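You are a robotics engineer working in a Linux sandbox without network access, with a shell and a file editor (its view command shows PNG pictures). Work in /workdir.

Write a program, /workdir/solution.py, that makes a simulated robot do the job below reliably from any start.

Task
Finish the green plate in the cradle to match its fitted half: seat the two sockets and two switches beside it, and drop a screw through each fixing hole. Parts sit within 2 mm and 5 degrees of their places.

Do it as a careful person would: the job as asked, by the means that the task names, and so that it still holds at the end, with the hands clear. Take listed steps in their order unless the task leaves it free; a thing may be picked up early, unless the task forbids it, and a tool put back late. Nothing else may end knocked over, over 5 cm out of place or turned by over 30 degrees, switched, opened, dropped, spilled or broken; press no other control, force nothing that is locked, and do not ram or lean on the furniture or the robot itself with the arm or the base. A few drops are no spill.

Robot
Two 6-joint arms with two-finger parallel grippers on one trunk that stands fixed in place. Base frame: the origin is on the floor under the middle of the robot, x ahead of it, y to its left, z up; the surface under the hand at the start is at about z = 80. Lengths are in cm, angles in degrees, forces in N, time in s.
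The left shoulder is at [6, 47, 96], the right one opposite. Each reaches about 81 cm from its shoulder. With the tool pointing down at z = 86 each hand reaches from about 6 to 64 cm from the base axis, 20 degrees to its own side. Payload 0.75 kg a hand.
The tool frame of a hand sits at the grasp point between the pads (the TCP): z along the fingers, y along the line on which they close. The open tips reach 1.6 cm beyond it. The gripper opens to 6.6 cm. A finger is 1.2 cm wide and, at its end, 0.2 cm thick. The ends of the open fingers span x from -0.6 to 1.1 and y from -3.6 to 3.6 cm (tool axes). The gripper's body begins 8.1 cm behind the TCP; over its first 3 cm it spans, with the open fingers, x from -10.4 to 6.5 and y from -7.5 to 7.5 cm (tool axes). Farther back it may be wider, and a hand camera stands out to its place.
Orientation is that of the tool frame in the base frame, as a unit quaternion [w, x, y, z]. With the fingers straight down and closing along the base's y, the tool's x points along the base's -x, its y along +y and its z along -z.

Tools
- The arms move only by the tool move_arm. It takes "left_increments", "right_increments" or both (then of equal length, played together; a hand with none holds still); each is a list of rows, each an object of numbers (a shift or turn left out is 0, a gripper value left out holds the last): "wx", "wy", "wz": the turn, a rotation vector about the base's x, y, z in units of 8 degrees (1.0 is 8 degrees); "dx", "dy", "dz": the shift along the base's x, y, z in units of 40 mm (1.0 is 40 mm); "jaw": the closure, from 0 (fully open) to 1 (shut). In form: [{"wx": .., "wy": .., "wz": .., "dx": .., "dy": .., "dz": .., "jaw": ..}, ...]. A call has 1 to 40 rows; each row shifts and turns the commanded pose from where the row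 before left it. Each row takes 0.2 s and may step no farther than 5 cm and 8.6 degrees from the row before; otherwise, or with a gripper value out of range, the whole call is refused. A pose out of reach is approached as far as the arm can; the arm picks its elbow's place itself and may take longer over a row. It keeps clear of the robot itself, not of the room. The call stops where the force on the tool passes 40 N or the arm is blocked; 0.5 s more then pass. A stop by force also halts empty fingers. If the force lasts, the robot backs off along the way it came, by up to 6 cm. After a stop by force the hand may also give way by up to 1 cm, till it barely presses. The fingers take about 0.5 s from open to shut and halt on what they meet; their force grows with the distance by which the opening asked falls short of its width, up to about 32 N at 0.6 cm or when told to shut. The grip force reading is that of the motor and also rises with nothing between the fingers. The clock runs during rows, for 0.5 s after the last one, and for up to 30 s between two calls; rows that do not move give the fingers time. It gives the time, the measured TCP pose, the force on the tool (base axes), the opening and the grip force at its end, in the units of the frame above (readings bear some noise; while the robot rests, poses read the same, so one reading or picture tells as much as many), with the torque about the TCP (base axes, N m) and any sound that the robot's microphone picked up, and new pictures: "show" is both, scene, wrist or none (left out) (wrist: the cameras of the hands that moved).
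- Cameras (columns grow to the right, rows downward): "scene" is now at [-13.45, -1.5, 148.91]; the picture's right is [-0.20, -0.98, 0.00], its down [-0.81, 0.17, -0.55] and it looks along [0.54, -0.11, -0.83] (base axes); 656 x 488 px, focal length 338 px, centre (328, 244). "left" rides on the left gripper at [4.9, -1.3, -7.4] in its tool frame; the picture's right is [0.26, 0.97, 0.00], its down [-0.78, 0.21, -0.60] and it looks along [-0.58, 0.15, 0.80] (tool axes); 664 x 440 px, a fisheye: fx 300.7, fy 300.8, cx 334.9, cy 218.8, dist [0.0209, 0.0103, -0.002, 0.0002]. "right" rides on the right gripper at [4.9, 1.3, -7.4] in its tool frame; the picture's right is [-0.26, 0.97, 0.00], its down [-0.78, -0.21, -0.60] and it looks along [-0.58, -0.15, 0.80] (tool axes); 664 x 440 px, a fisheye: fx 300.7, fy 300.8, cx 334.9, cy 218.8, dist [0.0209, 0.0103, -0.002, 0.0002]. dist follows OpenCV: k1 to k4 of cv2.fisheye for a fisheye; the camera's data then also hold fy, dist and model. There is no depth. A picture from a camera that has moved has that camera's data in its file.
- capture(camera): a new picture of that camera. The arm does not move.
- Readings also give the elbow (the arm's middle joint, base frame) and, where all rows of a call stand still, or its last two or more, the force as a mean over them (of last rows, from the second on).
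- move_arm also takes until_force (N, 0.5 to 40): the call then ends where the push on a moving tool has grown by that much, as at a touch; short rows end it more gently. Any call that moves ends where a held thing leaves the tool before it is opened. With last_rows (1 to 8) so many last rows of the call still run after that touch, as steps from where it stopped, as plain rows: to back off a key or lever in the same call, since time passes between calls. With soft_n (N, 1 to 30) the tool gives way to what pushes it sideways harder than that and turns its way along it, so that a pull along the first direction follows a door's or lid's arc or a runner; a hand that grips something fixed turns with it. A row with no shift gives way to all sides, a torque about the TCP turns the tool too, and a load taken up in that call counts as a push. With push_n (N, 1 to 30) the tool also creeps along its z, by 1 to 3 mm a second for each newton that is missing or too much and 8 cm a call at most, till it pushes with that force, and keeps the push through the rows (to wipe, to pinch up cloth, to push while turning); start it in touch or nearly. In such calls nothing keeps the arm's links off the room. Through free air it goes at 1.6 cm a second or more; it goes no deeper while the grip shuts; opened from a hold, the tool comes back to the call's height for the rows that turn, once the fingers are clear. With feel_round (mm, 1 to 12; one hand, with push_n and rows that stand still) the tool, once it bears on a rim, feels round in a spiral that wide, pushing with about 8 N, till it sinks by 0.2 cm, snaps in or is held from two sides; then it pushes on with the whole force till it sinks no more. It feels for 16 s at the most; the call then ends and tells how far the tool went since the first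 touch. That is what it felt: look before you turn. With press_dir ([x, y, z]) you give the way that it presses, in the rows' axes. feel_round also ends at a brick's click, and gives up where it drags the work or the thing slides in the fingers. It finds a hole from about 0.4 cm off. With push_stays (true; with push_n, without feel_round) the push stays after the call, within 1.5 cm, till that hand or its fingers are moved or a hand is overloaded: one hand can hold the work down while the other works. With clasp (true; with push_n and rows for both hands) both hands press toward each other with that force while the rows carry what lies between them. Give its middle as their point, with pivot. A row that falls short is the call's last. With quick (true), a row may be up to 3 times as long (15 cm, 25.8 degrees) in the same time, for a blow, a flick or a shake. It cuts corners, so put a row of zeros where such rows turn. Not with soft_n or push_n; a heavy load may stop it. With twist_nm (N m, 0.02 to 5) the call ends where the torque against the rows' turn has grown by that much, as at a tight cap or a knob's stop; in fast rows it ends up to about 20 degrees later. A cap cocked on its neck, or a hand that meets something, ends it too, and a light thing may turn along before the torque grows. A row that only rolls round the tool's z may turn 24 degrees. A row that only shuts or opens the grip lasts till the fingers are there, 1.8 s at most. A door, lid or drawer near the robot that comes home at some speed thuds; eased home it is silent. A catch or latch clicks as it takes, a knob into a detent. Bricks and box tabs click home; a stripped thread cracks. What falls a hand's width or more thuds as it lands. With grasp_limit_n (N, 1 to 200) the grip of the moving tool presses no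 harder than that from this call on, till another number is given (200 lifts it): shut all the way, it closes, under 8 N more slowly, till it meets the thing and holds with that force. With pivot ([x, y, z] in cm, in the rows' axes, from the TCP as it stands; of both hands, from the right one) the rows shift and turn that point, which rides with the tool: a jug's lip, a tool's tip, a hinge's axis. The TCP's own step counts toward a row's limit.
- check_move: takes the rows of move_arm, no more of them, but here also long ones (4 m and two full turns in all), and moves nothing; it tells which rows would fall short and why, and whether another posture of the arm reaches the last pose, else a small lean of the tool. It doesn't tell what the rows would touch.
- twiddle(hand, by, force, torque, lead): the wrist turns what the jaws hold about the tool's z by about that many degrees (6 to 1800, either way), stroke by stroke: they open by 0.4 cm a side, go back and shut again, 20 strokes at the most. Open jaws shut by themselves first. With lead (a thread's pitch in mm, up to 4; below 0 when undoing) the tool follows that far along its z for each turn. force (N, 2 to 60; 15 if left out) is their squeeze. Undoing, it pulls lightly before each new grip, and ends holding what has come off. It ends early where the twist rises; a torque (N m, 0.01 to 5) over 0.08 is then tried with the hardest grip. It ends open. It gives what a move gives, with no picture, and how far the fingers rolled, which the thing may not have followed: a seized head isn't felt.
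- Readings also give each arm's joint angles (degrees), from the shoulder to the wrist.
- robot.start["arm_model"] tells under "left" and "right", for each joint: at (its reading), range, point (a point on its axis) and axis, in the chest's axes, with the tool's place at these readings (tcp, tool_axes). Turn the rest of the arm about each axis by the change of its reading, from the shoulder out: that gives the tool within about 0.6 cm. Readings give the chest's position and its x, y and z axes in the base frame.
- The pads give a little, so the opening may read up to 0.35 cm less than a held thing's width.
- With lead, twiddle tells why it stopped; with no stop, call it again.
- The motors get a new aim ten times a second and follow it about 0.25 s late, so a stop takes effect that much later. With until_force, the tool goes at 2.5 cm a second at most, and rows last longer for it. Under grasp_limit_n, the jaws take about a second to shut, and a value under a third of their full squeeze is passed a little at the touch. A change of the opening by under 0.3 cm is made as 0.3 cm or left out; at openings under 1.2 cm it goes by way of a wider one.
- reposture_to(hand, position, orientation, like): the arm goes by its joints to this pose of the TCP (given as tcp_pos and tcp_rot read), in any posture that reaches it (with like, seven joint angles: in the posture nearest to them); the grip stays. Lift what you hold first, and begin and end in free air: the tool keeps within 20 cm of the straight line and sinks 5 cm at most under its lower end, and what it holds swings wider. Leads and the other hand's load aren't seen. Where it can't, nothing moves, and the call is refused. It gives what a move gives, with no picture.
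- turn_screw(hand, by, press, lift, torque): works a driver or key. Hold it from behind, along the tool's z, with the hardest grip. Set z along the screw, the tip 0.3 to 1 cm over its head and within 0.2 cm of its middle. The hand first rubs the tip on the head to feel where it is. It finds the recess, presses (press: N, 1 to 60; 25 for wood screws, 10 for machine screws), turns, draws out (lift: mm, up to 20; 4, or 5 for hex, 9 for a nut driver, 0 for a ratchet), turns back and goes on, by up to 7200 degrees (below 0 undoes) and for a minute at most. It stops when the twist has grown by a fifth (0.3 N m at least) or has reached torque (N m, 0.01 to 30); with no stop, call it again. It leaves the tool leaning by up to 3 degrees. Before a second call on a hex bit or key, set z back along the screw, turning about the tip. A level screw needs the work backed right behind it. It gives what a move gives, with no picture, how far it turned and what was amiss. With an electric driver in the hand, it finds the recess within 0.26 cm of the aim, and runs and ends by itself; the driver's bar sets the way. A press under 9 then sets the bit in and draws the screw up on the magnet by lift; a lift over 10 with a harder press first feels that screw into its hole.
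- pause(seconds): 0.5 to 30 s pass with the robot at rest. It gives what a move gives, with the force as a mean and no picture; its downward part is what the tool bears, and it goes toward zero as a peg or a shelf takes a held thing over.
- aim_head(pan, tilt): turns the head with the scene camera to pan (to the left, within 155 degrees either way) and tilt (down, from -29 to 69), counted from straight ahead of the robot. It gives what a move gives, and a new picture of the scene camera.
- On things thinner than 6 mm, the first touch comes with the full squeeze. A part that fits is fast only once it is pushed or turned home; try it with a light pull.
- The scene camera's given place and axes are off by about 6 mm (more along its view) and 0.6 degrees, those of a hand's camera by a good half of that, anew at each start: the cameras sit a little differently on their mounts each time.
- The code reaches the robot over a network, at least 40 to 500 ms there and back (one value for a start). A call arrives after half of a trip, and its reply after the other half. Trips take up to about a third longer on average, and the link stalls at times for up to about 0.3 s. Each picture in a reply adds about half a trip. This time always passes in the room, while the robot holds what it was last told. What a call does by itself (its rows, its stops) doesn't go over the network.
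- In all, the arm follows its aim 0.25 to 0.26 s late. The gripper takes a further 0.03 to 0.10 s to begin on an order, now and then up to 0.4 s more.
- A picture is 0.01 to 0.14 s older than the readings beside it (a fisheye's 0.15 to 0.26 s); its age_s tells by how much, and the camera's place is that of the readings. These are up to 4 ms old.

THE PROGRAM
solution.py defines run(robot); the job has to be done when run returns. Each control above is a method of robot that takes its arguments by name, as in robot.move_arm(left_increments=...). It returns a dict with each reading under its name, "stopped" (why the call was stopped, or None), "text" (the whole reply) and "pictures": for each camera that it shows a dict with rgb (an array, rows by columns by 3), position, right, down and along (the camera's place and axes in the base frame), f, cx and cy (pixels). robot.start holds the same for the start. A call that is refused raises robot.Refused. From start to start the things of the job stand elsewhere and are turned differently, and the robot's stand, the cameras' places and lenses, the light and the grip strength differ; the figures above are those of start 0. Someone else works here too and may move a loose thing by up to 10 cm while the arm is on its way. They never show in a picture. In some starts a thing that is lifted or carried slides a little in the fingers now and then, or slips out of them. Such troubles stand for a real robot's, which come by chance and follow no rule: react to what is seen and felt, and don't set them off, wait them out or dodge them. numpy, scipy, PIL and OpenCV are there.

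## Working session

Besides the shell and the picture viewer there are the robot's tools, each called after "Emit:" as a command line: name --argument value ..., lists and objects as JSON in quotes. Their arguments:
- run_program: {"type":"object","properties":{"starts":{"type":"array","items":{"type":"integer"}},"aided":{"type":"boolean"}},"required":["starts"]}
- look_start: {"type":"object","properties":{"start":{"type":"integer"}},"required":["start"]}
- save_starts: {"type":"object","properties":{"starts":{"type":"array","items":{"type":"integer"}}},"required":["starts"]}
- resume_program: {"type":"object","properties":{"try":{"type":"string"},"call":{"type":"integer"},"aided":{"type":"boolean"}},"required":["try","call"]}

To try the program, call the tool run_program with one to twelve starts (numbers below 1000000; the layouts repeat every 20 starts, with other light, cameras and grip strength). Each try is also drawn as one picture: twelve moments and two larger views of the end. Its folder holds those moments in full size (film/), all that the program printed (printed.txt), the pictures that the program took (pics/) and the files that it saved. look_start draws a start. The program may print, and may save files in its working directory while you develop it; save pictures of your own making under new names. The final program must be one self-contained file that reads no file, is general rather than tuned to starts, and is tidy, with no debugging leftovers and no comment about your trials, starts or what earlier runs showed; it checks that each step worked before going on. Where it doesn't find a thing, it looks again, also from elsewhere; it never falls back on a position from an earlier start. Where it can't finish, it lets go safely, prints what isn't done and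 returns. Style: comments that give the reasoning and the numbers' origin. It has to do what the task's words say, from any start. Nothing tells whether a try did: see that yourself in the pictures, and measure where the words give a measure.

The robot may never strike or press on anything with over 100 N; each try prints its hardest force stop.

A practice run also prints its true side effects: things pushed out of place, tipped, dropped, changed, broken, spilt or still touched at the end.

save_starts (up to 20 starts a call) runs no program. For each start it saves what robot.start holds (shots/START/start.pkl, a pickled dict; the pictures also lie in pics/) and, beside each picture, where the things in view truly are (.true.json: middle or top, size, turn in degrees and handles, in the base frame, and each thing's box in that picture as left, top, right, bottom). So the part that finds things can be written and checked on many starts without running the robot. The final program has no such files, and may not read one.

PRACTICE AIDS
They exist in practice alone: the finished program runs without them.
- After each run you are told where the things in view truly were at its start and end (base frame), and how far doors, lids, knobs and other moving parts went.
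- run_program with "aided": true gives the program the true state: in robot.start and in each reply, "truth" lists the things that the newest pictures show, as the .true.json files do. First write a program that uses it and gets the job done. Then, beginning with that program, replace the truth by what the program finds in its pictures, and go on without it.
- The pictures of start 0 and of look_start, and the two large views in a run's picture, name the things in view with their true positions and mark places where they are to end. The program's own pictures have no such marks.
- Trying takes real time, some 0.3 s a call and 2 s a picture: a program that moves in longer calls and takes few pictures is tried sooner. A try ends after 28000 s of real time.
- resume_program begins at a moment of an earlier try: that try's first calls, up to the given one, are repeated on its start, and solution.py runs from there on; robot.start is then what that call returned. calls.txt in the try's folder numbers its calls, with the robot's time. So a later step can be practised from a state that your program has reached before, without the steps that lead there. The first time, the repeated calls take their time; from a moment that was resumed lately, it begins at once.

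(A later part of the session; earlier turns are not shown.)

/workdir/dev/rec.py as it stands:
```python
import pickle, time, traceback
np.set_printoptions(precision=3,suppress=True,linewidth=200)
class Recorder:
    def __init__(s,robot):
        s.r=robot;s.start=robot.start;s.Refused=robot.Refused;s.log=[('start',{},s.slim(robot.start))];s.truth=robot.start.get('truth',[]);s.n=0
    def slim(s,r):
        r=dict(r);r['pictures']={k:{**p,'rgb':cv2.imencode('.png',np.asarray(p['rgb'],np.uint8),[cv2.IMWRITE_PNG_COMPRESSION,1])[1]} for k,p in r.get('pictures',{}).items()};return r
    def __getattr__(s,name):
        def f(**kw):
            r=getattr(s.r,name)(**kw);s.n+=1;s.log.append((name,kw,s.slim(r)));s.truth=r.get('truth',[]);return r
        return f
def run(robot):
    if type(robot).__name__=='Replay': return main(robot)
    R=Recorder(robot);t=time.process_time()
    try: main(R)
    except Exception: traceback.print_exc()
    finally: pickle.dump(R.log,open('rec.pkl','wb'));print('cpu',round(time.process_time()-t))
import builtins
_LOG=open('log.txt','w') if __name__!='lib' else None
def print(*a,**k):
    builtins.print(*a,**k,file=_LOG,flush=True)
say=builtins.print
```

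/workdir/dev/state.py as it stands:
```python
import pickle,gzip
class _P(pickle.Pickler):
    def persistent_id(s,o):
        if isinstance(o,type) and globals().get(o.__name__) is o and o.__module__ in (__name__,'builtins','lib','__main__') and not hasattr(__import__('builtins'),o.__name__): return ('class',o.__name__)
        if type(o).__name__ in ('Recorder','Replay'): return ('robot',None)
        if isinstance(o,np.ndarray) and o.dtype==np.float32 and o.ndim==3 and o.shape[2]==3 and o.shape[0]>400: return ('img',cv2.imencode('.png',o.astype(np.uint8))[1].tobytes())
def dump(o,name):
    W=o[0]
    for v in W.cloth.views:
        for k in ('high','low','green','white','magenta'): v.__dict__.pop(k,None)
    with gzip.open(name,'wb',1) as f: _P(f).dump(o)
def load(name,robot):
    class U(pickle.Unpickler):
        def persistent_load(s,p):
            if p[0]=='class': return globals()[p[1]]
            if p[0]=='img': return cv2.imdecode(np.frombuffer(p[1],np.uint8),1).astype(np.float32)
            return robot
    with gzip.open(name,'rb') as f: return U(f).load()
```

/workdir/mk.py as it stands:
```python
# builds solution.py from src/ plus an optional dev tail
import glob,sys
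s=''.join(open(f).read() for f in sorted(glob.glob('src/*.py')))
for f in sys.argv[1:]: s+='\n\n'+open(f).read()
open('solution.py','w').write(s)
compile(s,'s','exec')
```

```bash
cd /workdir && cat src/p_spot_screws.py src/q_screws.py; cat lib.py ed.py
```

```text
# ---------------------------------------------------------------- seeing screws

HEAD_RADIUS, SHANK_RADIUS = 0.28, 0.135
SHANK = 1.7                      # from the middle of the head to the tip


class Screw:
    """A screw: the middle of its head, and the direction from there to its tip."""
    box = np.array([[-0.1, -0.2, -0.2], [SHANK, 0.2, 0.2]])

    def __init__(self, head, axis, score):
        self.head, self.axis, self.score = head, axis, score
        self.lying = axis[2] > -0.5
        across = unit(np.cross(Z + 1e-6 * X, axis))
        self.T = pose(np.column_stack([axis, across, np.cross(axis, across)]), head)
        self.middle, self.tip = head + 0.8 * axis, head + SHANK * axis


def balanced(inside, around):
    """A stencil that counts for a shape and as much against the band round it."""
    band = around & ~inside
    return [inside - band * inside.sum() / band.sum()]


def find_heads(views, centre, reach, cell, least):
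    """Standing screws whose heads are on the centre's level. A domed head's outline lies 0.07 lower."""
    def stencil(points):
        radius = np.linalg.norm(points, axis=-1)
        return balanced(radius < HEAD_RADIUS, radius < 1.6 * HEAD_RADIUS)
    found = find_shape(views, lambda view: [view.steel], stencil, 0.48, centre, reach, centre[2] - 0.07, [0], cell, least)
    return [Screw(T[:3, 3] + 0.07 * Z, -Z, score) for score, T in found]


def find_lying(views, centre, reach, floor, yaws, cell, least):
    """Steel shapes of a screw that lies on this floor. It rests on head and tip, 5 degrees aslant."""
    def stencil(points):
        return balanced(*(within(points, 0 * X, 1.8 + rim, 0.25 + rim) | within(points, -0.8 * X, 0.2 + rim, 0.52 + rim)
                          for rim in (0, 0.36)))
    found = find_shape(views, lambda view: [view.steel], stencil, 1.2, centre, reach, floor + 0.22, yaws, cell, least)
    return [Screw(apply(T, (-0.8, 0, 0.06)), T[:3, :3] @ turn(Y, 5) @ X, score) for score, T in found]


def focused(views, screw):
    """The screw where the pictures agree best: a lying one by its turn, a standing one by its height."""
    if screw.lying:
        yaws = bearing(screw.axis) + np.r_[-12:13:3, 168:193:3]
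        return (find_lying(views, screw.middle, 0.4, screw.head[2] - HEAD_RADIUS, yaws, 0.03, 0) or [screw])[0]
    best = (find_heads(views, screw.head, 0.3, 0.03, 0) or [screw])[0]
    for step in (0.9, 0.9, 0.4, 0.2, 0.1, 0.05):
        near = [found for way in (Z, -Z) for found in find_heads(views, best.head + step * way, 0.1 + step, 0.03, 0.2)]
        best = max([best] + near, key=lambda found: found.score)
    return best


def spot_screws(views, place, centre, reach):
    """The loose screws in these pictures. Tacks and the screws that hold block and cradle
    down look the same from above, but do not stand proud."""
    def floor(screw):
        on_block = place.block is not None and within(apply(inv(place.block), screw.head), 0 * Z, *(2 * BLOCK[1, :2] - 0.2))
        return BLOCK_TOP if on_block else TABLE
    found = []
    for height in (SHANK, SHANK + 0.8, SHANK + 1.8):      # on the cloth, in one of the block's holes, on the block
        found += find_heads(views, np.r_[centre[:2], TABLE + height], reach, 0.08, 0.33)
    for level in (TABLE, BLOCK_TOP):
        found += [screw for screw in find_lying(views, centre, reach, level, range(0, 360, 10), 0.08, 0.25) if floor(screw) == level]
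    # The table goes on for 2.8 cm beyond the magenta, under a dark hem and a wooden strip.
    found = [focused(views, screw) for screw, inland in zip(found, place.cloth.inland([screw.middle for screw in found]))
             if inland > -2.2 and box_distance(screw.head, place.plate, CRADLE + [0 * Z, 5 * Z]) > 0]
    screws = []
    for screw in sorted(found, key=lambda screw: -screw.score):
        proud = screw.lying or 0.4 < screw.head[2] - floor(screw) < SHANK + 0.25
        if proud and screw.score > 0.35 and all(box_distance(screw.head, other.T, other.box) > 0.3 for other in screws):
            screws.append(screw)
    return screws


def fit_held_screw(views, mount, screw):
    """The screw between the fingers, in the hand frame, from pictures with a socket behind it.

    It mirrors what is round it, so it is told only as a thin shape darker than the white. The
    brighter of the pictures is taken at each pixel, which takes out holes and most shadow.
    """
    view = copy.copy(views[0])
    view.T = mount
    fingers = grown(finger_mask(view.lens, mount, view.opening), 1)
    near = np.linalg.norm(view.lens.pixels - view.project(screw.head), axis=-1) < 60
    light = np.max([one.low / np.percentile(one.low[near & ~fingers], 85) for one in views], 0)
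    light = np.float32(np.where(fingers, 1, blur(light, 0.6)))
    shade = ramp(light / (cv2.morphologyEx(light, cv2.MORPH_CLOSE, disc(8)) + 0.01), 0.9, 0.55)
    used = near & ~fingers & (np.abs(view.eye[1] + 10.5 * view.lens.all_rays @ mount[1, :3]) < 0.7)
    uv, dark = view.lens.pixels[used], 2 * shade[used] - 1

    def best_of(start, shifts, pitches, leans):
        across = unit(np.cross(Y, start.head - view.eye))
        found = []
        for shift, pitch, lean in itertools.product(shifts, pitches, leans):
            head = start.head + shift * across
            axis = unit(turn(Y, pitch) @ start.axis + np.radians(lean) * Y)
            ends = np.array([head, head + (SHANK - 0.04) * axis])
            (a, b), scale = view.project(ends), view.lens.f[0] / np.linalg.norm(ends - view.eye, axis=1)
            along = np.clip((uv - a) @ (b - a) / ((b - a) @ (b - a) + 1e-9), 0, 1)
            shank = np.linalg.norm(uv - a - np.outer(along, b - a), axis=1) - SHANK_RADIUS * scale[1]
            flat = np.hypot(np.cos(np.radians(angle(axis, head - view.eye))), 0.35)
            cap = np.linalg.norm((uv - a) / (1, min(flat, 1)), axis=1) - HEAD_RADIUS * scale[0]
            score = ramp(np.minimum(shank, cap), 0.7, -0.7) @ dark
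            found.append((score - 60 * np.linalg.norm(head - screw.head) - 0.2 * angle(axis, screw.axis), head, axis))
        score, head, axis = max(found, key=lambda match: match[0])
        return Screw(head, axis, score)
    rough = best_of(screw, (-0.2, 0, 0.2), range(-72, 73, 6), (-10, -5, 0, 5, 10))
    return best_of(rough, np.linspace(-0.15, 0.15, 7), range(-8, 9), (-3, -1.5, 0, 1.5, 3))


# ---------------------------------------------------------------- the screws

class ScrewWork:
    """Drops the screws in, with the right hand. A screw is held by its head, where it can
    pivot about the closing line under a push of 1 to 2 N at its tip."""
    SLANT = 20                   # degrees toward the camera at which the tip shows clear of the fingers
    FACE = PLATE_TOP + FLANGE
    CARRY = FACE + 3.0           # the fingertips' height on the way

    def __init__(self, place):
        self.place, self.arm = place, place.right
        self.open = [(slot, x) for slot in SLOTS for x in (FIXING, -FIXING)]
        self.held = None                     # the screw that is held, in the hand frame
        self.searches = 0

    def spot(self, views):
        place = self.place
        place.screws = spot_screws(views, place, apply(place.plate, (-1, -21, 0)), 28)
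        print("screws", [(round(float(s.score), 2), int(s.lying), s.head.round(1).tolist()) for s in place.screws])  #DEV

    def search(self):
        """Looks the table over anew, each time from other sides and a little farther."""
        place, views = self.place, []
        self.searches += 1
        spread = 1 + 0.15 * min(self.searches, 3)
        self.arm.set_jaw(self.arm.WIDE)
        for x, y in place.ROUND:
            target = apply(place.plate, (x if x < 0 else x * spread + 3, (y + 15) * spread - 15, TABLE - PLATE_TOP))
            T = place.lookout(self.arm, target, 18, (0, 50, -50)[self.searches % 3])
            if T is not None:
                self.arm.travel(T, place.HIGH - 1)
                views.append(place.look(self.arm))
                if views[-1].located:
                    place.cloth.add(views[-1])
        self.spot(views)

    def choose_grasp(self, screw):
        """The hand's pose and opening. A lying screw is taken across its length with the
        fingertips on the table, a standing one from any side and at the slant that suits the hole."""
        arm, options = self.arm, []
        outward = bearing(screw.head - arm.chain.shoulder)
        yaws = bearing(screw.axis) + np.array([0, 180]) if screw.lying else outward + np.arange(-150, 151, 15)
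        for yaw, tilt, lean, aside in itertools.product(yaws, (-30, -20, -10, 0, 10, 20, 30), (0, 8, -8), (0.1, 0.3, -0.25)):
            R = aimed(yaw, tilt)
            if screw.lying:
                R = turn(screw.axis, 1.5 * lean) @ R
                T = pose(R, screw.head - aside * R[:, 0])
                T[2, 3] = screw.head[2] - HEAD_RADIUS + 0.06 + 0.5 * abs(R[2, 0]) + 0.4 * abs(R[2, 1])
                depth = -apply(inv(T), screw.head)[2]
                cost = 0.3 * angle(R.T @ screw.axis, turn(Y, self.SLANT) @ Z) + 200 * max(0.2 - depth, 0)
            elif lean == 0:
                T = pose(R, screw.head - R @ (aside, 0, -0.55))
                cost = abs(tilt + self.SLANT) + 15 * (tilt > -10) + abs(yaw - outward) / 15
            else:
                continue
            options.append((cost + 30 * abs(aside - 0.1), T))
        best = np.inf, None, None
        for cost, T in sorted(options, key=lambda option: option[0]):
            for opening, extra in ((1.6, 0), (1.25, 8)):
                if cost + extra < best[0]:
                    room = self.place.clearance(T, opening, screw)
                    total = cost + extra + 150 * max(0.6 - room, 0)
                    if room > 0.02 and total < best[0] and all(arm.posture(shifted(T, h * Z)) is not None for h in (0, 4)):
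                        best = total, T, opening
        if best[1] is None:
            raise Trouble("the fingers have no room at a screw")
        print("grasp", screw.head.round(2), screw.lying, "cost", round(best[0]), best[2], "axis", (best[1][:3, :3].T @ screw.axis).round(2), "room", round(self.place.clearance(best[1], best[2], screw), 2))  #DEV
        return best[1:]

    def pick(self, screw):
        place, arm = self.place, self.arm
        place.screws.remove(screw)
        grasp, opening = self.choose_grasp(screw)
        arm.set_jaw(3.0)
        arm.travel(shifted(grasp, max(2.2, self.FACE + 0.6 - grasp[2, 3]) * Z), self.CARRY)
        view = place.look(arm)
        seen = [focused([view], screw)] if screw.lying else find_heads([view], screw.head, 0.4, 0.02, 0)
        print("  seen", [(round(float(s.score), 2), (s.head - screw.head).round(2), round(angle(s.axis, screw.axis))) for s in seen[:1]])  #DEV
        if not seen or seen[0].score < 0.3 or np.linalg.norm(seen[0].head - screw.head) > 0.35:
            raise Trouble("a screw is not where it was seen")
        grasp = shifted(grasp, seen[0].head - screw.head)
        arm.set_jaw(opening)
        arm.settle(shifted(grasp, max(1.1, TABLE + 2.3 - grasp[2, 3]) * Z), (0.12, 0.12, 0.2), 0.5 * Z)
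        if screw.lying:
            arm.settle(shifted(grasp, 0.3 * Z), (0.12, 0.12, 0.15), 0.5 * Z)
            arm.line(shifted(grasp, -0.1 * Z), pace=0.15, free=False)
        else:
            arm.settle(grasp, (0.13, 0.1, 0.1), 0.3 * Z, 4)
        arm.grip(0, grasp_limit_n=200)
        hand = inv(arm.hand)
        self.held = Screw(apply(hand, seen[0].head) * (1, 0, 1), unit(hand[:3, :3] @ screw.axis * (1, 0, 1)), 0)
        print("  gripped", arm.opening, apply(hand, seen[0].head).round(2))  #DEV
        arm.holds = screw
        self.check_grip()
        arm.line(shifted(arm.hand, 2.0 * Z), pace=0.3, free=False)

    def check_grip(self):
        """The pads give a little: a head reads 0.43, the shank under 0.2."""
        if not 0.3 < self.arm.opening < 0.65:
            raise Trouble("the fingers do not hold a screw's head")

    def slant(self):
        return np.degrees(np.arctan2(self.held.axis[0], self.held.axis[2]))

    def straighten(self):
        """Pivots the held screw to the right slant against a side of the block.

        The hand tilts till the screw hangs within 30 degrees of plumb, so that the tip slides
        and does not jam; it brings the shank flat to the wood and then turns about the head.
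        """
        place, arm, head = self.place, self.arm, self.held.head
        way = np.sign(self.slant() - self.SLANT)
        first = float(np.clip(-self.slant() + way * min(30, abs(self.slant() - self.SLANT)), -50, 42))
        options = []
        for out, along in itertools.product((X, -X, Y, -Y), (0, 0.5, -0.5)):
            if place.block is None:
                break
            edge = apply(place.block, (out + along * np.cross(Z, out)) * BLOCK[1])
            out = place.block[:3, :3] @ out

            def at(gap, height, tilt):
                R = aimed(bearing(way * out), tilt)
                return pose(R, edge + (gap + SHANK_RADIUS) * out + height * Z - R @ head)
            low = 0.65 - head[2] * 0.8
            path = [at(2.2, 3.5, first), at(2.2, low, first), at(0, low, first), at(0, low, -self.SLANT), at(1, 3, -self.SLANT)]
            postures = [arm.posture(T) for T in path]
            near = min([np.linalg.norm((other.middle - edge - out)[:2]) for other in place.screws], default=9)
            if all(q is not None for q in postures) and near > 2.5 and min(place.clearance(T, 0.5) for T in path) > 0.1:
                options.append((max(np.abs(q[3:] - (0, 1.2, 0)).sum() for q in postures) + abs(along), path))
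        if not options:
            raise Trouble("there is no free side of the block to turn the screw against")
        path = min(options, key=lambda option: option[0])[1]
        print("  straighten from", round(self.slant()), "first", first, "at", apply(inv(place.block), path[2][:3, 3]).round(1))  #DEV
        arm.travel(path[0], self.CARRY)
        place.look(arm)
        arm.settle(path[1], (0.2, 0.3, 0.2), 0.5 * Z, 3)
        arm.line(*path[2:4], pace=0.5, free=False)
        arm.line(path[4], free=False)
        self.held = Screw(head, turn(Y, self.SLANT) @ Z, 0)

    def plumb(self, tip):
        """The hand's pose at which the held screw hangs plumb with its tip there."""
        R = aimed(bearing(tip - self.arm.chain.shoulder), -self.slant())
        R = cv2.Rodrigues(np.cross(R @ self.held.axis, -Z))[0] @ R
        return pose(R, tip - R @ self.held.tip)

    def measure(self, slot):
        """Measures how the screw sits in the fingers, before the face of the nearer socket."""
        place, arm, views = self.place, self.arm, []
        y = min((y for kind, y in SLOTS if kind == "socket"), key=lambda y: abs(y - slot[1]))
        for aside, distance in ((-0.45, 3.0), (0.45, 1.8)):
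            backdrop = apply(place.plate, (0.3, y + aside, FLANGE))
            T = self.plumb(backdrop)
            T = shifted(T, distance * unit((T @ arm.mount)[:3, 3] - backdrop))
            if views or np.linalg.norm(T[:3, 3] - arm.hand[:3, 3]) < 7:
                arm.line(T)
            else:
                arm.travel(T, self.CARRY)
            self.check_grip()
            views.append(place.look(arm))
        before = self.held  #DEV
        self.held = fit_held_screw(views, arm.mount, self.held)
        print("  held", self.place.robot.n, self.held.head.round(2), "slant", round(self.slant(), 1), "lean", round(57 * self.held.axis[1], 1), "score", round(self.held.score), "tip moved", (self.held.tip - before.tip).round(2))  #DEV
        HELD.append((views, arm.mount, before, self.held))  #DEV

    def insert(self, slot, x):
        """Pecks at the hole till the tip goes in, and tells whether it did.

        The rounded tip draws the loose part under it from 1.2 mm off. Each push goes only 3 mm
        beyond where the tip is (2 N), so that a miss hardly pivots the screw.
        """
        place, arm = self.place, self.arm
        seat = place.plate @ pose(None, (0, slot[1], FLANGE))
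        under = apply(seat, x * X)

        def tip():
            return apply(arm.hand, self.held.tip)
        arm.line(self.plumb(under + 1.3 * Z))
        view = place.look(arm)
        view.free = view.free * ~grown(hull_mask(view.lens, box_corners(inv(arm.mount) @ self.held.T, Screw.box)), 1)
        T, share, _ = fit_part(view, slot[0], seat, stiffness((0.1, 0.1, 0.001), (0.01, 0.01, 1)), (5, 3, 2))
        target = apply(T if share > 0.4 else seat, x * X)
        print("  hole", (target - under).round(2), round(share, 2))  #DEV
        for _ in range(2):
            arm.settle(self.plumb(target + 0.35 * Z), (0.08, 0.07, 0.15), 0.4 * Z, 4)
            arm.line(self.plumb(target - 0.25 * Z), pace=0.12, free=False)
            depth, gain = self.FACE - tip()[2], 1
            print("  peck", self.place.robot.n, (tip() - target).round(2))  #DEV
            while 0.03 < depth < 0.75 and gain > 0.07:
                aim = under if depth > 0.2 else target
                arm.line(self.plumb(aim - min(depth + 0.33, 0.95) * Z), pace=0.12, free=False)
                depth, gain = self.FACE - tip()[2], self.FACE - tip()[2] - depth
                print("    on", (tip() - target).round(2))  #DEV
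            if depth > 0.72:
                return True
            arm.line(shifted(arm.hand, (depth + 0.8) * Z), pace=0.3, free=False)
        return False

    def step(self):
        """Brings one screw into the next open hole; the standing ones go first, as they are in the way."""
        place, arm = self.place, self.arm
        if not place.screws:
            self.search()
        if not place.screws:
            raise Trouble("no loose screw is in view")
        self.pick(min(place.screws, key=lambda screw: screw.lying - screw.head[2] / 10 - min(screw.score, 0.5) * 10))
        slot, x = self.open[0]
        for _ in range(5):
            if not 6 < self.slant() < 38:
                self.straighten()
            self.measure(slot)
            if 6 < self.slant() < 38 and self.insert(slot, x):
                break
        else:
            raise Trouble("a screw does not go into its hole")
        arm.release(1.6, 2.5)
        place.look(arm)
        self.open.pop(0)

    def set_down(self):
        """Lays the held screw on a free spot, from which it can be taken anew."""
        place, arm = self.place, self.arm
        spot = place.free_spots(arm.holds, arm)[0]
        T = pose(aimed(bearing(spot - arm.chain.shoulder)), spot + 2.2 * Z)
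        arm.travel(T, self.CARRY)
        arm.line(shifted(T, (TABLE + 0.15 - min(apply(T, self.held.tip)[2], T[2, 3] - 0.2)) * Z), pace=0.4, free=False)
        arm.release(3.0)
import glob,pickle,time,sys,os
for _f in sorted(glob.glob('/workdir/src/*.py')): exec(compile(open(_f).read(),_f,'exec'))
np.set_printoptions(precision=3,suppress=True,linewidth=200)
def save(n,im): cv2.imwrite(n,np.clip(im,0,255).astype(np.uint8)[...,::-1] if im.ndim==3 else np.clip(im,0,255).astype(np.uint8))
def d6(d): return np.r_[d[:3],np.degrees(d[3:])].round(2)
def ortho(v,x0,x1,y0,y1,z,c):
    g=np.dstack(np.meshgrid(np.arange(y0,y1,c),np.arange(x0,x1,c)))
    return sample(v.rgb,v.project(np.dstack([g[...,1],g[...,0],np.full(g.shape[:2],z)])))
def cal(n=47):
    L=pickle.load(open('runs/006_start0/log.pkl','rb'))[:n]
    lens={s:Lens([d for d in L if d['side']==s][0]['pictures'][s]) for s in ('left','right')}
    V=[]
    for d,T in zip(L,pickle.load(open('cal/T.pkl','rb'))):
        v=View(d['pictures'][d['side']],lens[d['side']]);v.T=T;v.d=d;v.pattern,v.is_cloth=cloth_pattern(v);V.append(v)
    return V
def grid(im,x0,y0,c,step=1):
    im=np.ascontiguousarray(im)
    for k in range(-100,100,step):
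        u=int(round((k-y0)/c));v=int(round((k-x0)/c))
        if 0<=u<im.shape[1]: im[:8,u]=0;cv2.putText(im,str(k),(u+2,18),0,.35,(0,0,0))
        if 0<=v<im.shape[0]: im[v,:8]=0;cv2.putText(im,str(k),(9,v+4),0,.35,(0,0,0))
    return im
def tiles(items,cols,size=400,out='m.png'):
    T=[]
    for it in items:
        im,(u,v),r=it[:3]
        M=np.array([[2*r/size,0,u-r+r/size],[0,2*r/size,v-r+r/size]])
        t=cv2.warpAffine(np.asarray(im,np.float32),M,(size,size),flags=cv2.INTER_CUBIC|cv2.WARP_INVERSE_MAP)
        if t.ndim==2: t=np.dstack([t]*3)
        t=np.ascontiguousarray(np.clip(t,0,255).astype(np.uint8))
        if len(it)>3: cv2.putText(t,str(it[3]),(3,14),0,.5,(0,0,0),3);cv2.putText(t,str(it[3]),(3,14),0,.5,(255,255,0))
        for pts,col in zip(it[4:],[(255,0,0),(0,0,255),(0,255,255)]):
            for p in np.reshape(pts,(-1,2)):
                q=(p-[u-r,v-r])*size/(2*r)-.5
                if np.abs(q).max()<5000: cv2.circle(t,(int(q[0]*16),int(q[1]*16)),20,col,-1,cv2.LINE_AA,4)
        T.append(t)
    while len(T)%cols: T.append(T[0]*0)
    save(out,np.vstack([np.hstack(T[i:i+cols]) for i in range(0,len(T),cols)]))
from scipy.optimize import least_squares
def fitpar(model,x,views,reaches=(5,3,2,2),f=.4):
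    """model(x,view)-> list of (image,world outline,contrast,free)"""
    x=np.array(x,float)
    for r in reaches:
        M=[[find_edges(v,im,o,r,c,fr) for im,o,c,fr in model(x,v)] for v in views]
        def res(x):
            return np.concatenate([((m[0]-v.project(o[:,0]))*m[1]).sum(1)[m[3]] for v,Ms in zip(views,M) for m,(im,o,c,fr) in zip(Ms,model(x,v))])
        s=least_squares(res,x,loss='cauchy',f_scale=f,max_nfev=10);x=s.x
    print('n',len(s.fun),'med',np.median(np.abs(s.fun)))
    return x
def tool(d,s):
    q=d[s+'_tcp_rot'];return pose(Rotation.from_quat([*q[1:],q[0]]).as_matrix(),d[s+'_tcp_pos'])
class Done(BaseException): pass
class Replay:
    replaying=True
    class Refused(Exception): pass
    def __init__(s,d):
        s.log=pickle.load(open(glob.glob(f'/workdir/runs/{d}*/rec.pkl')[0],'rb'));s.n=0;s.start=s.get(0);s.truth=s.start.get('truth',[])
    def get(s,n):
        r=dict(s.log[n][2]);r['pictures']={k:{**p,'rgb':cv2.imdecode(p['rgb'],1)} for k,p in r['pictures'].items()};return r
    def __getattr__(s,name):
        def f(**kw):
            s.n+=1
            if s.n>=len(s.log) or s.log[s.n][0]!=name: raise Done(f'{s.n} {name}')
            r=s.get(s.n);s.truth=r.get('truth',[]);return r
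        return f
import io,contextlib
def truths(R,name,upto=None):
    T=[]
    for n,k,r in R.log[:upto]:
        for t in r.get('truth',[]):
            if t['name']==name and all(np.linalg.norm(np.subtract(t['centre'],u['centre']))>.4 for u in T): T.append(t)
    return T
def quiet(): return contextlib.redirect_stdout(io.StringIO())
def sight_tile(view,T,S,label,r=120,c=None):
    good,bad=[],[]
    for v,im,o,con,fr in S:
        o=placed(T,o);uv,ac,seen,found=find_edges(v,im,o,2,con,fr);p=v.project(o[:,0]);ok=found&(np.linalg.norm(uv-p,axis=1)<1)
        good+=list(p[ok]);bad+=list(p[seen&~ok])
    return (view.rgb,view.project(T[None,:3,3])[0] if c is None else c,r,label,bad,good)
def play(d,tail,hook=None):
    R=Replay(d);g=globals();g['R']=R;exec(open(tail).read(),g)
    try:
        with quiet(): main(R)
    except (Done,Trouble) as e: print('end',repr(e))
say=lambda *a:print(*a,file=sys.stderr)
def sub(f,old,new,n=1):
    f='/workdir/src/'+f+'.py' if '/' not in f else f
    s=open(f).read()
    assert s.count(old)>=1,('missing',f,old[:60])
    assert n==0 or s.count(old)==n,('count',s.count(old),old[:60])
    open(f,'w').write(s.replace(old,new))
def cut(f,a,b,new):
    f='/workdir/src/'+f+'.py' if '/' not in f else f
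    s=open(f).read();i=s.index(a);j=len(s) if b is None else s.index(b,i+1)
    open(f,'w').write(s[:i]+new+s[j:])
```

Emit:
run_program --starts '[20,21,22,23]' --aided true

```text
start 20: the program ran to its end; ended at 69 s after 31 calls; force stops 0; side effects: none; picture: runs/017_start20/film.png
truly, at the start (base frame, cm): six amp socket middle [53.3, -0.4, 81.0], turned 172.0 degrees; fixing screw middle [23.8, -28.4, 80.9], turned 98.0 degrees; fixing screw middle [22.2, -32.7, 80.9], turned -166.0 degrees; piano switch middle [37.0, 12.4, 81.2], turned -2.0 degrees; fixing screw middle [27.6, -41.4, 80.9], turned -108.0 degrees; piano switch middle [51.3, 19.0, 81.2], turned -112.0 degrees; fixing screw middle [36.2, -28.8, 80.9], turned -12.0 degrees; six amp socket middle [27.0, 9.4, 81.0], turned -108.0 degrees; half-fitted plate middle [37.8, -10.0, 82.4], turned -90.0 degrees; cover plate middle [56.8, -28.4, 80.1], turned 164.0 degrees
truly, at the end (base frame, cm): six amp socket middle [53.3, -0.4, 81.0], turned 172.0 degrees; fixing screw middle [23.8, -28.4, 80.9], turned 98.0 degrees; fixing screw middle [22.2, -32.7, 80.9], turned -166.0 degrees; piano switch middle [37.0, 12.4, 81.2], turned -2.0 degrees; piano switch middle [51.3, 19.0, 81.2], turned -112.0 degrees; fixing screw middle [36.2, -28.8, 80.9], turned -12.0 degrees; six amp socket middle [27.0, 9.4, 81.0], turned -108.0 degrees; half-fitted plate middle [37.8, -10.0, 82.4], turned -90.0 degrees; cover plate middle [56.8, -28.4, 80.1], turned 164.0 degrees
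truly, parts that move: fan regulator knob turns from 0 (shut) to 240 (open) degrees: 0 at the start, 0 to 0 on the way, 0 at the end
Traceback (most recent call last):
  File "solution.py", line 1959, in run
    try: main(R)
         ~~~~^^^
  File "solution.py", line 1992, in main
    try: J.do()
         ~~~~^^
  File "solution.py", line 1917, in do
    self.work()
    ~~~~~~~~~^^
  File "solution.py", line 1920, in work
    self.persist(self.parts.step, self.place.empty, 20)
    ~~~~~~~~~~~~^^^^^^^^^^^^^^^^^^^^^^^^^^^^^^^^^^^^^^^
  File "solution.py", line 1889, in persist
    checkpoint(self)  #DEV
    ~~~~~~~~~~^^^^^^
  File "solution.py", line 1972, in checkpoint
    print('=====',R.n+getattr(R,'base',0),len(J.place.empty),len(J.screws.open))
                  ~~~^~~~~~~~~~~~~~~~~~~~
TypeError: unsupported operand type(s) for +: 'int' and 'function'

start 21: the program ran to its end; ended at 79 s after 31 calls; force stops 0; side effects: none; picture: runs/017_start21/film.png
truly, at the start (base frame, cm): six amp socket middle [55.8, 3.3, 81.0], turned -116.0 degrees; fixing screw middle [31.6, -38.4, 80.8], turned 172.0 degrees; fixing screw middle [29.1, -42.0, 80.9], turned 72.0 degrees; piano switch middle [24.7, 18.3, 81.2], turned -94.0 degrees; fixing screw middle [23.7, -46.0, 80.9], turned 114.0 degrees; fixing screw middle [29.2, -36.5, 80.9], turned -85.0 degrees; piano switch middle [39.9, 10.5, 81.2], turned 72.0 degrees; six amp socket middle [27.3, 8.7, 81.0], turned 172.0 degrees; half-fitted plate middle [37.8, -15.0, 82.4], turned -90.0 degrees; cover plate middle [56.8, -33.4, 80.1], turned 164.0 degrees; upturned back box middle [75.1, -2.7, 82.3], turned -143.0 degrees
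truly, at the end (base frame, cm): six amp socket middle [55.8, 3.3, 81.0], turned -116.0 degrees; piano switch middle [24.7, 18.3, 81.2], turned -94.0 degrees; piano switch middle [39.9, 10.5, 81.2], turned 72.0 degrees; six amp socket middle [27.3, 8.7, 81.0], turned 172.0 degrees; half-fitted plate middle [37.8, -15.0, 82.4], turned -90.0 degrees; cover plate middle [56.8, -33.4, 80.1], turned 164.0 degrees
truly, parts that move: fan regulator knob turns from 0 (shut) to 240 (open) degrees: 0 at the start, 0 to 0 on the way, 0 at the end
Traceback (most recent call last):
  File "solution.py", line 1959, in run
    try: main(R)
         ~~~~^^^
  File "solution.py", line 1992, in main
    try: J.do()
         ~~~~^^
  File "solution.py", line 1917, in do
    self.work()
    ~~~~~~~~~^^
  File "solution.py", line 1920, in work
    self.persist(self.parts.step, self.place.empty, 20)
    ~~~~~~~~~~~~^^^^^^^^^^^^^^^^^^^^^^^^^^^^^^^^^^^^^^^
  File "solution.py", line 1889, in persist
    checkpoint(self)  #DEV
    ~~~~~~~~~~^^^^^^
  File "solution.py", line 1972, in checkpoint
    print('=====',R.n+getattr(R,'base',0),len(J.place.empty),len(J.screws.open))
                  ~~~^~~~~~~~~~~~~~~~~~~~
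TypeError: unsupported operand type(s) for +: 'int' and 'function'

start 22: the program ran to its end; ended at 67 s after 31 calls; force stops 0; side effects: none; picture: runs/017_start22/film.png
truly, at the start (base frame, cm): six amp socket middle [36.2, 5.6, 81.0], turned -54.0 degrees; fixing screw middle [23.8, -37.0, 80.9], turned 25.0 degrees; fixing screw middle [40.6, -48.0, 80.2], turned -101.0 degrees; piano switch middle [30.9, 20.6, 81.2], turned -67.0 degrees; fixing screw middle [34.8, -38.6, 80.9], turned 76.0 degrees; fixing screw middle [29.3, -43.1, 80.9], turned 51.0 degrees; piano switch middle [34.0, 14.1, 81.2], turned 3.0 degrees; fixing screw middle [41.7, -43.6, 80.2], turned 118.0 degrees; fixing screw middle [36.3, -45.1, 81.7], turned -90.0 degrees; six amp socket middle [26.4, 8.3, 81.0], turned 28.0 degrees; fixing screw middle [36.3, -47.9, 81.7], turned -90.0 degrees; fixing screw middle [39.7, -55.7, 80.9], turned -27.0 degrees; two-socket carton middle [62.2, -89.0, 81.5], turned -126.0 degrees; cover plate middle [56.8, -38.4, 80.1], turned 164.0 degrees; four-switch carton middle [58.7, -93.7, 81.5], turned 54.0 degrees; two-socket carton middle [55.2, -98.5, 81.5], turned -126.0 degrees
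truly, at the end (base frame, cm): six amp socket middle [36.2, 5.6, 81.0], turned -54.0 degrees; piano switch middle [30.9, 20.6, 81.2], turned -67.0 degrees; piano switch middle [34.0, 14.1, 81.2], turned 3.0 degrees; six amp socket middle [26.4, 8.3, 81.0], turned 28.0 degrees; half-fitted plate middle [37.8, -20.0, 82.4], turned -90.0 degrees; cover plate middle [56.8, -38.4, 80.1], turned 164.0 degrees
truly, parts that move: fan regulator knob turns from 0 (shut) to 240 (open) degrees: 0 at the start, 0 to 0 on the way, 0 at the end; red fan regulator board second rocker turns from -8 (shut) to 8 (open) degrees: -8 at the start, -8 to -8 on the way, -8 at the end
Traceback (most recent call last):
  File "solution.py", line 1959, in run
    try: main(R)
         ~~~~^^^
  File "solution.py", line 1992, in main
    try: J.do()
         ~~~~^^
  File "solution.py", line 1917, in do
    self.work()
    ~~~~~~~~~^^
  File "solution.py", line 1920, in work
    self.persist(self.parts.step, self.place.empty, 20)
    ~~~~~~~~~~~~^^^^^^^^^^^^^^^^^^^^^^^^^^^^^^^^^^^^^^^
  File "solution.py", line 1889, in persist
    checkpoint(self)  #DEV
    ~~~~~~~~~~^^^^^^
  File "solution.py", line 1972, in checkpoint
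    print('=====',R.n+getattr(R,'base',0),len(J.place.empty),len(J.screws.open))
                  ~~~^~~~~~~~~~~~~~~~~~~~
TypeError: unsupported operand type(s) for +: 'int' and 'function'

start 23: the program ran to its end; ended at 69 s after 31 calls; force stops 0; side effects: none; picture: runs/017_start23/film.png
truly, at the start (base frame, cm): six amp socket middle [65.1, -10.7, 81.0], turned -55.0 degrees; piano switch middle [38.6, 5.7, 81.2], turned 29.0 degrees; piano switch middle [46.7, 9.7, 81.2], turned 167.0 degrees; six amp socket middle [46.6, -1.6, 81.0], turned -100.0 degrees; half-fitted plate middle [47.8, -25.0, 82.4], turned -90.0 degrees
truly, at the end (base frame, cm): six amp socket middle [65.1, -10.7, 81.0], turned -55.0 degrees; piano switch middle [38.6, 5.7, 81.2], turned 29.0 degrees; fixing screw middle [50.9, -48.7, 80.9], turned 53.0 degrees; piano switch middle [46.7, 9.7, 81.2], turned 167.0 degrees; fixing screw middle [48.3, -47.1, 80.9], turned -113.0 degrees; six amp socket middle [46.6, -1.6, 81.0], turned -100.0 degrees; half-fitted plate middle [47.8, -25.0, 82.4], turned -90.0 degrees; cover plate middle [66.8, -43.4, 80.1], turned 164.0 degrees
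truly, parts that move: fan regulator knob turns from 0 (shut) to 240 (open) degrees: 0 at the start, 0 to 0 on the way, 0 at the end
Traceback (most recent call last):
  File "solution.py", line 1959, in run
    try: main(R)
         ~~~~^^^
  File "solution.py", line 1992, in main
    try: J.do()
         ~~~~^^
  File "solution.py", line 1917, in do
    self.work()
    ~~~~~~~~~^^
  File "solution.py", line 1920, in work
    self.persist(self.parts.step, self.place.empty, 20)
    ~~~~~~~~~~~~^^^^^^^^^^^^^^^^^^^^^^^^^^^^^^^^^^^^^^^
  File "solution.py", line 1889, in persist
    checkpoint(self)  #DEV
    ~~~~~~~~~~^^^^^^
  File "solution.py", line 1972, in checkpoint
    print('=====',R.n+getattr(R,'base',0),len(J.place.empty),len(J.screws.open))
                  ~~~^~~~~~~~~~~~~~~~~~~~
TypeError: unsupported operand type(s) for +: 'int' and 'function'
```

```bash
cd /workdir && sed -i "s/R.n+getattr(R,'base',0)/R.n/" dev/t_full.py && python3 mk.py dev/state.py dev/rec.py dev/t_full.py && (python3 -m pyflakes solution.py 2>&1 | head); cat runs/017_start22/log.txt | cut -c1-400
```

```text
python3.13: No module named pyflakes
mount 0.7134146341463414 [-0.705  0.141  0.264  0.    -0.     0.   ]
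mount 0.9634146341463414 [-0.034  0.007 -0.225  0.    -0.    -0.001]
plate [(np.float32(0.76), array([ 38.4, -19. ]))]
mount 0.926829268292683 [ 0.036 -0.038  0.004 -0.002 -0.003 -0.003]
located 14
plate [(np.float32(0.89), array([ 37.8, -20.2]))]
block [(np.float32(0.88), array([ -3.024, -26.653]))]
fit plate [-0.033 -0.091  0.    -0.    -0.     0.005] 0.93 3335
scale 0.9991254303760531 [0.999 0.999 1.    0.997 1.    1.    1.001 1.    1.    0.999 0.999 0.998 0.999 1.   ] [0.06 0.02 0.   0.   0.   0.   0.   0.   0.   0.11 0.63 0.03 0.13 0.01]
fit plate [-0.001  0.007  0.    -0.    -0.    -0.   ] 0.95 3401
block [(np.float32(0.88), array([ -3.055, -26.471]))]
screws [(0.77, 0, [23.6, -37.1, 81.7]), (0.76, 0, [36.0, -48.2, 82.5]), (0.75, 0, [36.0, -45.4, 82.5]), (0.74, 0, [29.0, -43.3, 81.6]), (0.72, 0, [34.6, -38.9, 81.7]), (0.7, 0, [39.3, -56.0, 81.7]), (0.6, 1, [39.4, -48.3, 80.3]), (0.51, 1, [42.1, -43.6, 80.3])]
cpu 23
```

Emit:
run_program --starts '[20,21,22,23]' --aided true

```text
start 20: the program ran to its end; ended at 377 s after 198 calls; force stops 0; side effects: none; picture: runs/018_start20/film.png
truly, at the start (base frame, cm): six amp socket middle [53.3, -0.4, 81.0], turned 172.0 degrees; fixing screw middle [23.8, -28.4, 80.9], turned 98.0 degrees; fixing screw middle [22.2, -32.7, 80.9], turned -166.0 degrees; piano switch middle [37.0, 12.4, 81.2], turned -2.0 degrees; fixing screw middle [27.6, -41.4, 80.9], turned -108.0 degrees; piano switch middle [51.3, 19.0, 81.2], turned -112.0 degrees; fixing screw middle [36.2, -28.8, 80.9], turned -12.0 degrees; six amp socket middle [27.0, 9.4, 81.0], turned -108.0 degrees; half-fitted plate middle [37.8, -10.0, 82.4], turned -90.0 degrees; cover plate middle [56.8, -28.4, 80.1], turned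 164.0 degrees
truly, at the end (base frame, cm): six amp socket middle [31.5, -11.6, 81.6], turned 59.0 degrees; fixing screw middle [23.8, -28.4, 80.9], turned 98.0 degrees; fixing screw middle [22.2, -32.7, 80.9], turned -166.0 degrees; piano switch middle [37.0, 12.4, 81.2], turned -2.0 degrees; piano switch middle [51.3, 19.0, 81.2], turned -112.0 degrees; fixing screw middle [36.3, -32.3, 81.7], turned -90.0 degrees; fixing screw middle [36.2, -28.8, 80.9], turned -12.0 degrees; six amp socket middle [37.8, -12.4, 82.3], turned -90.0 degrees; fixing screw middle [36.3, -37.9, 81.7], turned -90.0 degrees; fixing screw middle [36.3, -40.7, 81.7], turned -90.0 degrees; half-fitted plate middle [37.8, -10.0, 82.4], turned -90.0 degrees; cover plate middle [56.8, -28.4, 80.1], turned 164.0 degrees; cover plate middle [73.5, -33.2, 84.7], turned -127.0 degrees; narrow varnished back box middle [73.5, -33.2, 82.3], turned -127.0 degrees; upturned back box middle [75.1, 2.4, 82.3], turned -143.0 degrees; fan regulator knob middle [79.5, -4.7, 86.4], turned to 0.0 degrees (shut 0.0, open 240.0)
truly, parts that move: fan regulator knob turns from 0 (shut) to 240 (open) degrees: 0 at the start, 0 to 0 on the way, 0 at the end; red fan regulator board second rocker turns from -8 (shut) to 8 (open) degrees: -8 at the start, -8 to -8 on the way, -8 at the end; red fan regulator board first rocker turns from -8 (shut) to 8 (open) degrees: -8 at the start, -8 to -8 on the way, -8 at the end
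91 the right arm was stopped: stopped in row 5 (right hand): the held thing left the tool; the commanded pose is now the measured one
109 the right arm was stopped: stopped in row 17 (right hand): the held thing left the tool; the commanded pose is now the measured one
116 no arm can take the socket
121 no arm can take the socket
126 no arm can take the socket
131 no arm can take the socket
136 no arm can take the socket
141 no arm can take the socket
146 no arm can take the socket
151 no arm can take the socket
156 no arm can take the socket
161 no arm can take the socket
166 no arm can take the socket
171 no arm can take the socket
176 no arm can take the socket
181 no arm can take the socket
186 no arm can take the socket
191 no arm can take the socket
gave up 195 too many tries have failed
VERDICT [(2.3, -2.33, []), (-2.3, -2.33, []), ('switch', -5.85), (2.3, -5.85, []), (-2.3, -5.85, []), ('switch', -8.11), (2.3, -8.11, []), (-2.3, -8.11, []), ('socket', -11.63), (2.3, -11.63, []), (-2.3, -11.63, [])]

start 21: the program ran to its end; ended at 1735 s after 724 calls; force stops 0; side effects: none; picture: runs/018_start21/film.png
truly, at the start (base frame, cm): six amp socket middle [55.8, 3.3, 81.0], turned -116.0 degrees; fixing screw middle [31.6, -38.4, 80.8], turned 172.0 degrees; fixing screw middle [29.1, -42.0, 80.9], turned 72.0 degrees; piano switch middle [24.7, 18.3, 81.2], turned -94.0 degrees; fixing screw middle [23.7, -46.0, 80.9], turned 114.0 degrees; fixing screw middle [29.2, -36.5, 80.9], turned -85.0 degrees; piano switch middle [39.9, 10.5, 81.2], turned 72.0 degrees; six amp socket middle [27.3, 8.7, 81.0], turned 172.0 degrees; half-fitted plate middle [37.8, -15.0, 82.4], turned -90.0 degrees; cover plate middle [56.8, -33.4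, 80.1], turned 164.0 degrees; upturned back box middle [75.1, -2.7, 82.3], turned -143.0 degrees
truly, at the end (base frame, cm): six amp socket middle [37.8, -26.6, 82.3], turned -90.0 degrees; fixing screw middle [31.6, -38.4, 80.8], turned 172.0 degrees; fixing screw middle [35.5, -20.8, 82.6], turned 122.0 degrees; piano switch middle [37.9, -23.1, 82.5], turned -90.0 degrees; fixing screw middle [35.5, -23.1, 82.6], turned 143.0 degrees; fixing screw middle [40.1, -23.1, 82.6], turned -49.0 degrees; piano switch middle [37.8, -20.8, 82.5], turned -90.0 degrees; fixing screw middle [40.1, -20.8, 82.6], turned -69.0 degrees; fixing screw middle [35.5, -17.3, 82.6], turned -57.0 degrees; six amp socket middle [37.8, -17.3, 82.3], turned -90.0 degrees; fixing screw middle [40.1, -17.3, 82.6], turned -60.0 degrees; fixing screw middle [40.1, -26.6, 82.6], turned 63.0 degrees; half-fitted plate middle [37.8, -15.0, 82.4], turned -90.0 degrees; cover plate middle [56.8, -33.4, 80.1], turned 164.0 degrees; cover plate middle [73.5, -38.2, 84.7], turned -127.0 degrees; narrow varnished back box middle [73.5, -38.2, 82.3], turned -127.0 degrees
truly, parts that move: fan regulator knob turns from 0 (shut) to 240 (open) degrees: 0 at the start, 0 to 0 on the way, 0 at the end; red fan regulator board second rocker turns from -8 (shut) to 8 (open) degrees: -8 at the start, -8 to -8 on the way, -8 at the end; red fan regulator board first rocker turns from -8 (shut) to 8 (open) degrees: -8 at the start, -8 to -8 on the way, -8 at the end; red switchboard second rocker turns from -8 (shut) to 8 (open) degrees: 8 at the start, 8 to 8 on the way, 8 at the end; yellow switchboard second rocker turns from -8 (shut) to 8 (open) degrees: -8 at the start, -8 to -8 on the way, -8 at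 the end
275 the fingers have no room at a screw
378 there is no free side of the block to turn the screw against
414 the fingers have no room at a screw
479 the fingers have no room at a screw
511 the fingers have no room at a screw
543 the fingers have no room at a screw
575 the fingers have no room at a screw
607 the fingers have no room at a screw
613 a screw is not where it was seen
646 the fingers have no room at a screw
678 the fingers have no room at a screw
710 the fingers have no room at a screw
716 a screw is not where it was seen
gave up 721 too many tries have failed
VERDICT [(-2.3, -11.63, [])]

start 22: the program ran to its end; ended at 1663 s after 711 calls; force stops 0; side effects: none; picture: runs/018_start22/film.png
truly, at the start (base frame, cm): six amp socket middle [36.2, 5.6, 81.0], turned -54.0 degrees; fixing screw middle [23.8, -37.0, 80.9], turned 25.0 degrees; fixing screw middle [40.6, -48.0, 80.2], turned -101.0 degrees; piano switch middle [30.9, 20.6, 81.2], turned -67.0 degrees; fixing screw middle [34.8, -38.6, 80.9], turned 76.0 degrees; fixing screw middle [29.3, -43.1, 80.9], turned 51.0 degrees; piano switch middle [34.0, 14.1, 81.2], turned 3.0 degrees; fixing screw middle [41.7, -43.6, 80.2], turned 118.0 degrees; fixing screw middle [36.3, -45.1, 81.7], turned -90.0 degrees; six amp socket middle [26.4, 8.3, 81.0], turned 28.0 degrees; fixing screw middle [36.3, -47.9, 81.7], turned -90.0 degrees; fixing screw middle [39.7, -55.7, 80.9], turned -27.0 degrees; two-socket carton middle [62.2, -89.0, 81.5], turned -126.0 degrees; cover plate middle [56.8, -38.4, 80.1], turned 164.0 degrees; four-switch carton middle [58.7, -93.7, 81.5], turned 54.0 degrees; two-socket carton middle [55.2, -98.5, 81.5], turned -126.0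 degrees
truly, at the end (base frame, cm): six amp socket middle [37.7, -31.7, 82.3], turned -90.0 degrees; fixing screw middle [40.0, -28.2, 82.6], turned 84.0 degrees; fixing screw middle [35.4, -28.2, 82.6], turned -102.0 degrees; piano switch middle [37.8, -28.2, 82.5], turned -90.0 degrees; fixing screw middle [40.1, -25.9, 82.6], turned 31.0 degrees; fixing screw middle [35.5, -31.7, 82.6], turned 43.0 degrees; piano switch middle [37.7, -25.9, 82.5], turned 90.0 degrees; fixing screw middle [40.0, -31.7, 82.6], turned 131.0 degrees; fixing screw middle [35.4, -22.4, 82.6], turned 22.0 degrees; six amp socket middle [37.8, -22.4, 82.3], turned -90.0 degrees; fixing screw middle [40.1, -22.4, 82.6], turned -20.0 degrees; fixing screw middle [35.5, -25.8, 82.6], turned 39.0 degrees; half-fitted plate middle [37.8, -20.0, 82.4], turned -90.0 degrees; cover plate middle [56.8, -38.4, 80.1], turned 164.0 degrees; cover plate middle [73.5, -43.2, 84.7], turned -127.0 degrees; narrow varnished back box middle [73.5, -43.2, 82.3], turned -127.0 degrees
truly, parts that move: fan regulator knob turns from 0 (shut) to 240 (open) degrees: 0 at the start, 0 to 0 on the way, 0 at the end; red fan regulator board second rocker turns from -8 (shut) to 8 (open) degrees: -8 at the start, -8 to -8 on the way, -8 at the end; red fan regulator board first rocker turns from -8 (shut) to 8 (open) degrees: -8 at the start, -8 to -8 on the way, -8 at the end
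334 there is no free side of the block to turn the screw against
365 a screw is not where it was seen
537 a screw does not go into its hole
547 a screw is not where it was seen
641 a screw does not go into its hole
VERDICT OK

start 23: the program ran to its end; ended at 263 s after 115 calls; force stops 0; side effects: none; picture: runs/018_start23/film.png
truly, at the start (base frame, cm): six amp socket middle [65.1, -10.7, 81.0], turned -55.0 degrees; piano switch middle [38.6, 5.7, 81.2], turned 29.0 degrees; piano switch middle [46.7, 9.7, 81.2], turned 167.0 degrees; six amp socket middle [46.6, -1.6, 81.0], turned -100.0 degrees; half-fitted plate middle [47.8, -25.0, 82.4], turned -90.0 degrees
truly, at the end (base frame, cm): six amp socket middle [36.0, -7.2, 81.0], turned -5.0 degrees; fixing screw middle [39.0, -52.6, 80.9], turned -162.0 degrees; piano switch middle [47.7, -30.9, 82.5], turned 90.0 degrees; fixing screw middle [50.7, -55.6, 80.9], turned 40.0 degrees; fixing screw middle [50.9, -48.7, 80.9], turned 53.0 degrees; piano switch middle [46.7, 9.7, 81.2], turned 167.0 degrees; fixing screw middle [48.3, -47.1, 80.9], turned -113.0 degrees; fixing screw middle [46.3, -50.1, 81.7], turned -90.0 degrees; six amp socket middle [47.7, -27.4, 82.3], turned -90.0 degrees; fixing screw middle [38.1, -56.9, 80.9], turned -107.0 degrees; fixing screw middle [56.4, -54.7, 80.9], turned -150.0 degrees; half-fitted plate middle [47.8, -25.0, 82.4], turned -90.0 degrees; cover plate middle [66.8, -43.4, 80.1], turned 164.0 degrees; cover plate middle [83.5, -48.2, 84.7], turned -127.0 degrees; narrow varnished back box middle [83.5, -48.2, 82.3], turned -127.0 degrees; upturned back box middle [85.1, -12.6, 82.3], turned -143.0 degrees
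truly, parts that move: fan regulator knob turns from 0 (shut) to 240 (open) degrees: 0 at the start, 0 to 0 on the way, 0 at the end; red fan regulator board second rocker turns from -8 (shut) to 8 (open) degrees: -8 at the start, -8 to -8 on the way, -8 at the end; red fan regulator board first rocker turns from -8 (shut) to 8 (open) degrees: -8 at the start, -8 to -8 on the way, -8 at the end; blue switchboard second rocker turns from -8 (shut) to 8 (open) degrees: -8 at the start, -8 to -8 on the way, -8 at the end
107 the socket has slipped
gave up 112 the socket has slipped
VERDICT [(2.3, -2.33, []), (-2.3, -2.33, []), (2.3, -5.85, []), (-2.3, -5.85, []), ('switch', -8.11), (2.3, -8.11, []), (-2.3, -8.11, []), ('socket', -11.63), (2.3, -11.63, []), (-2.3, -11.63, [])]
```

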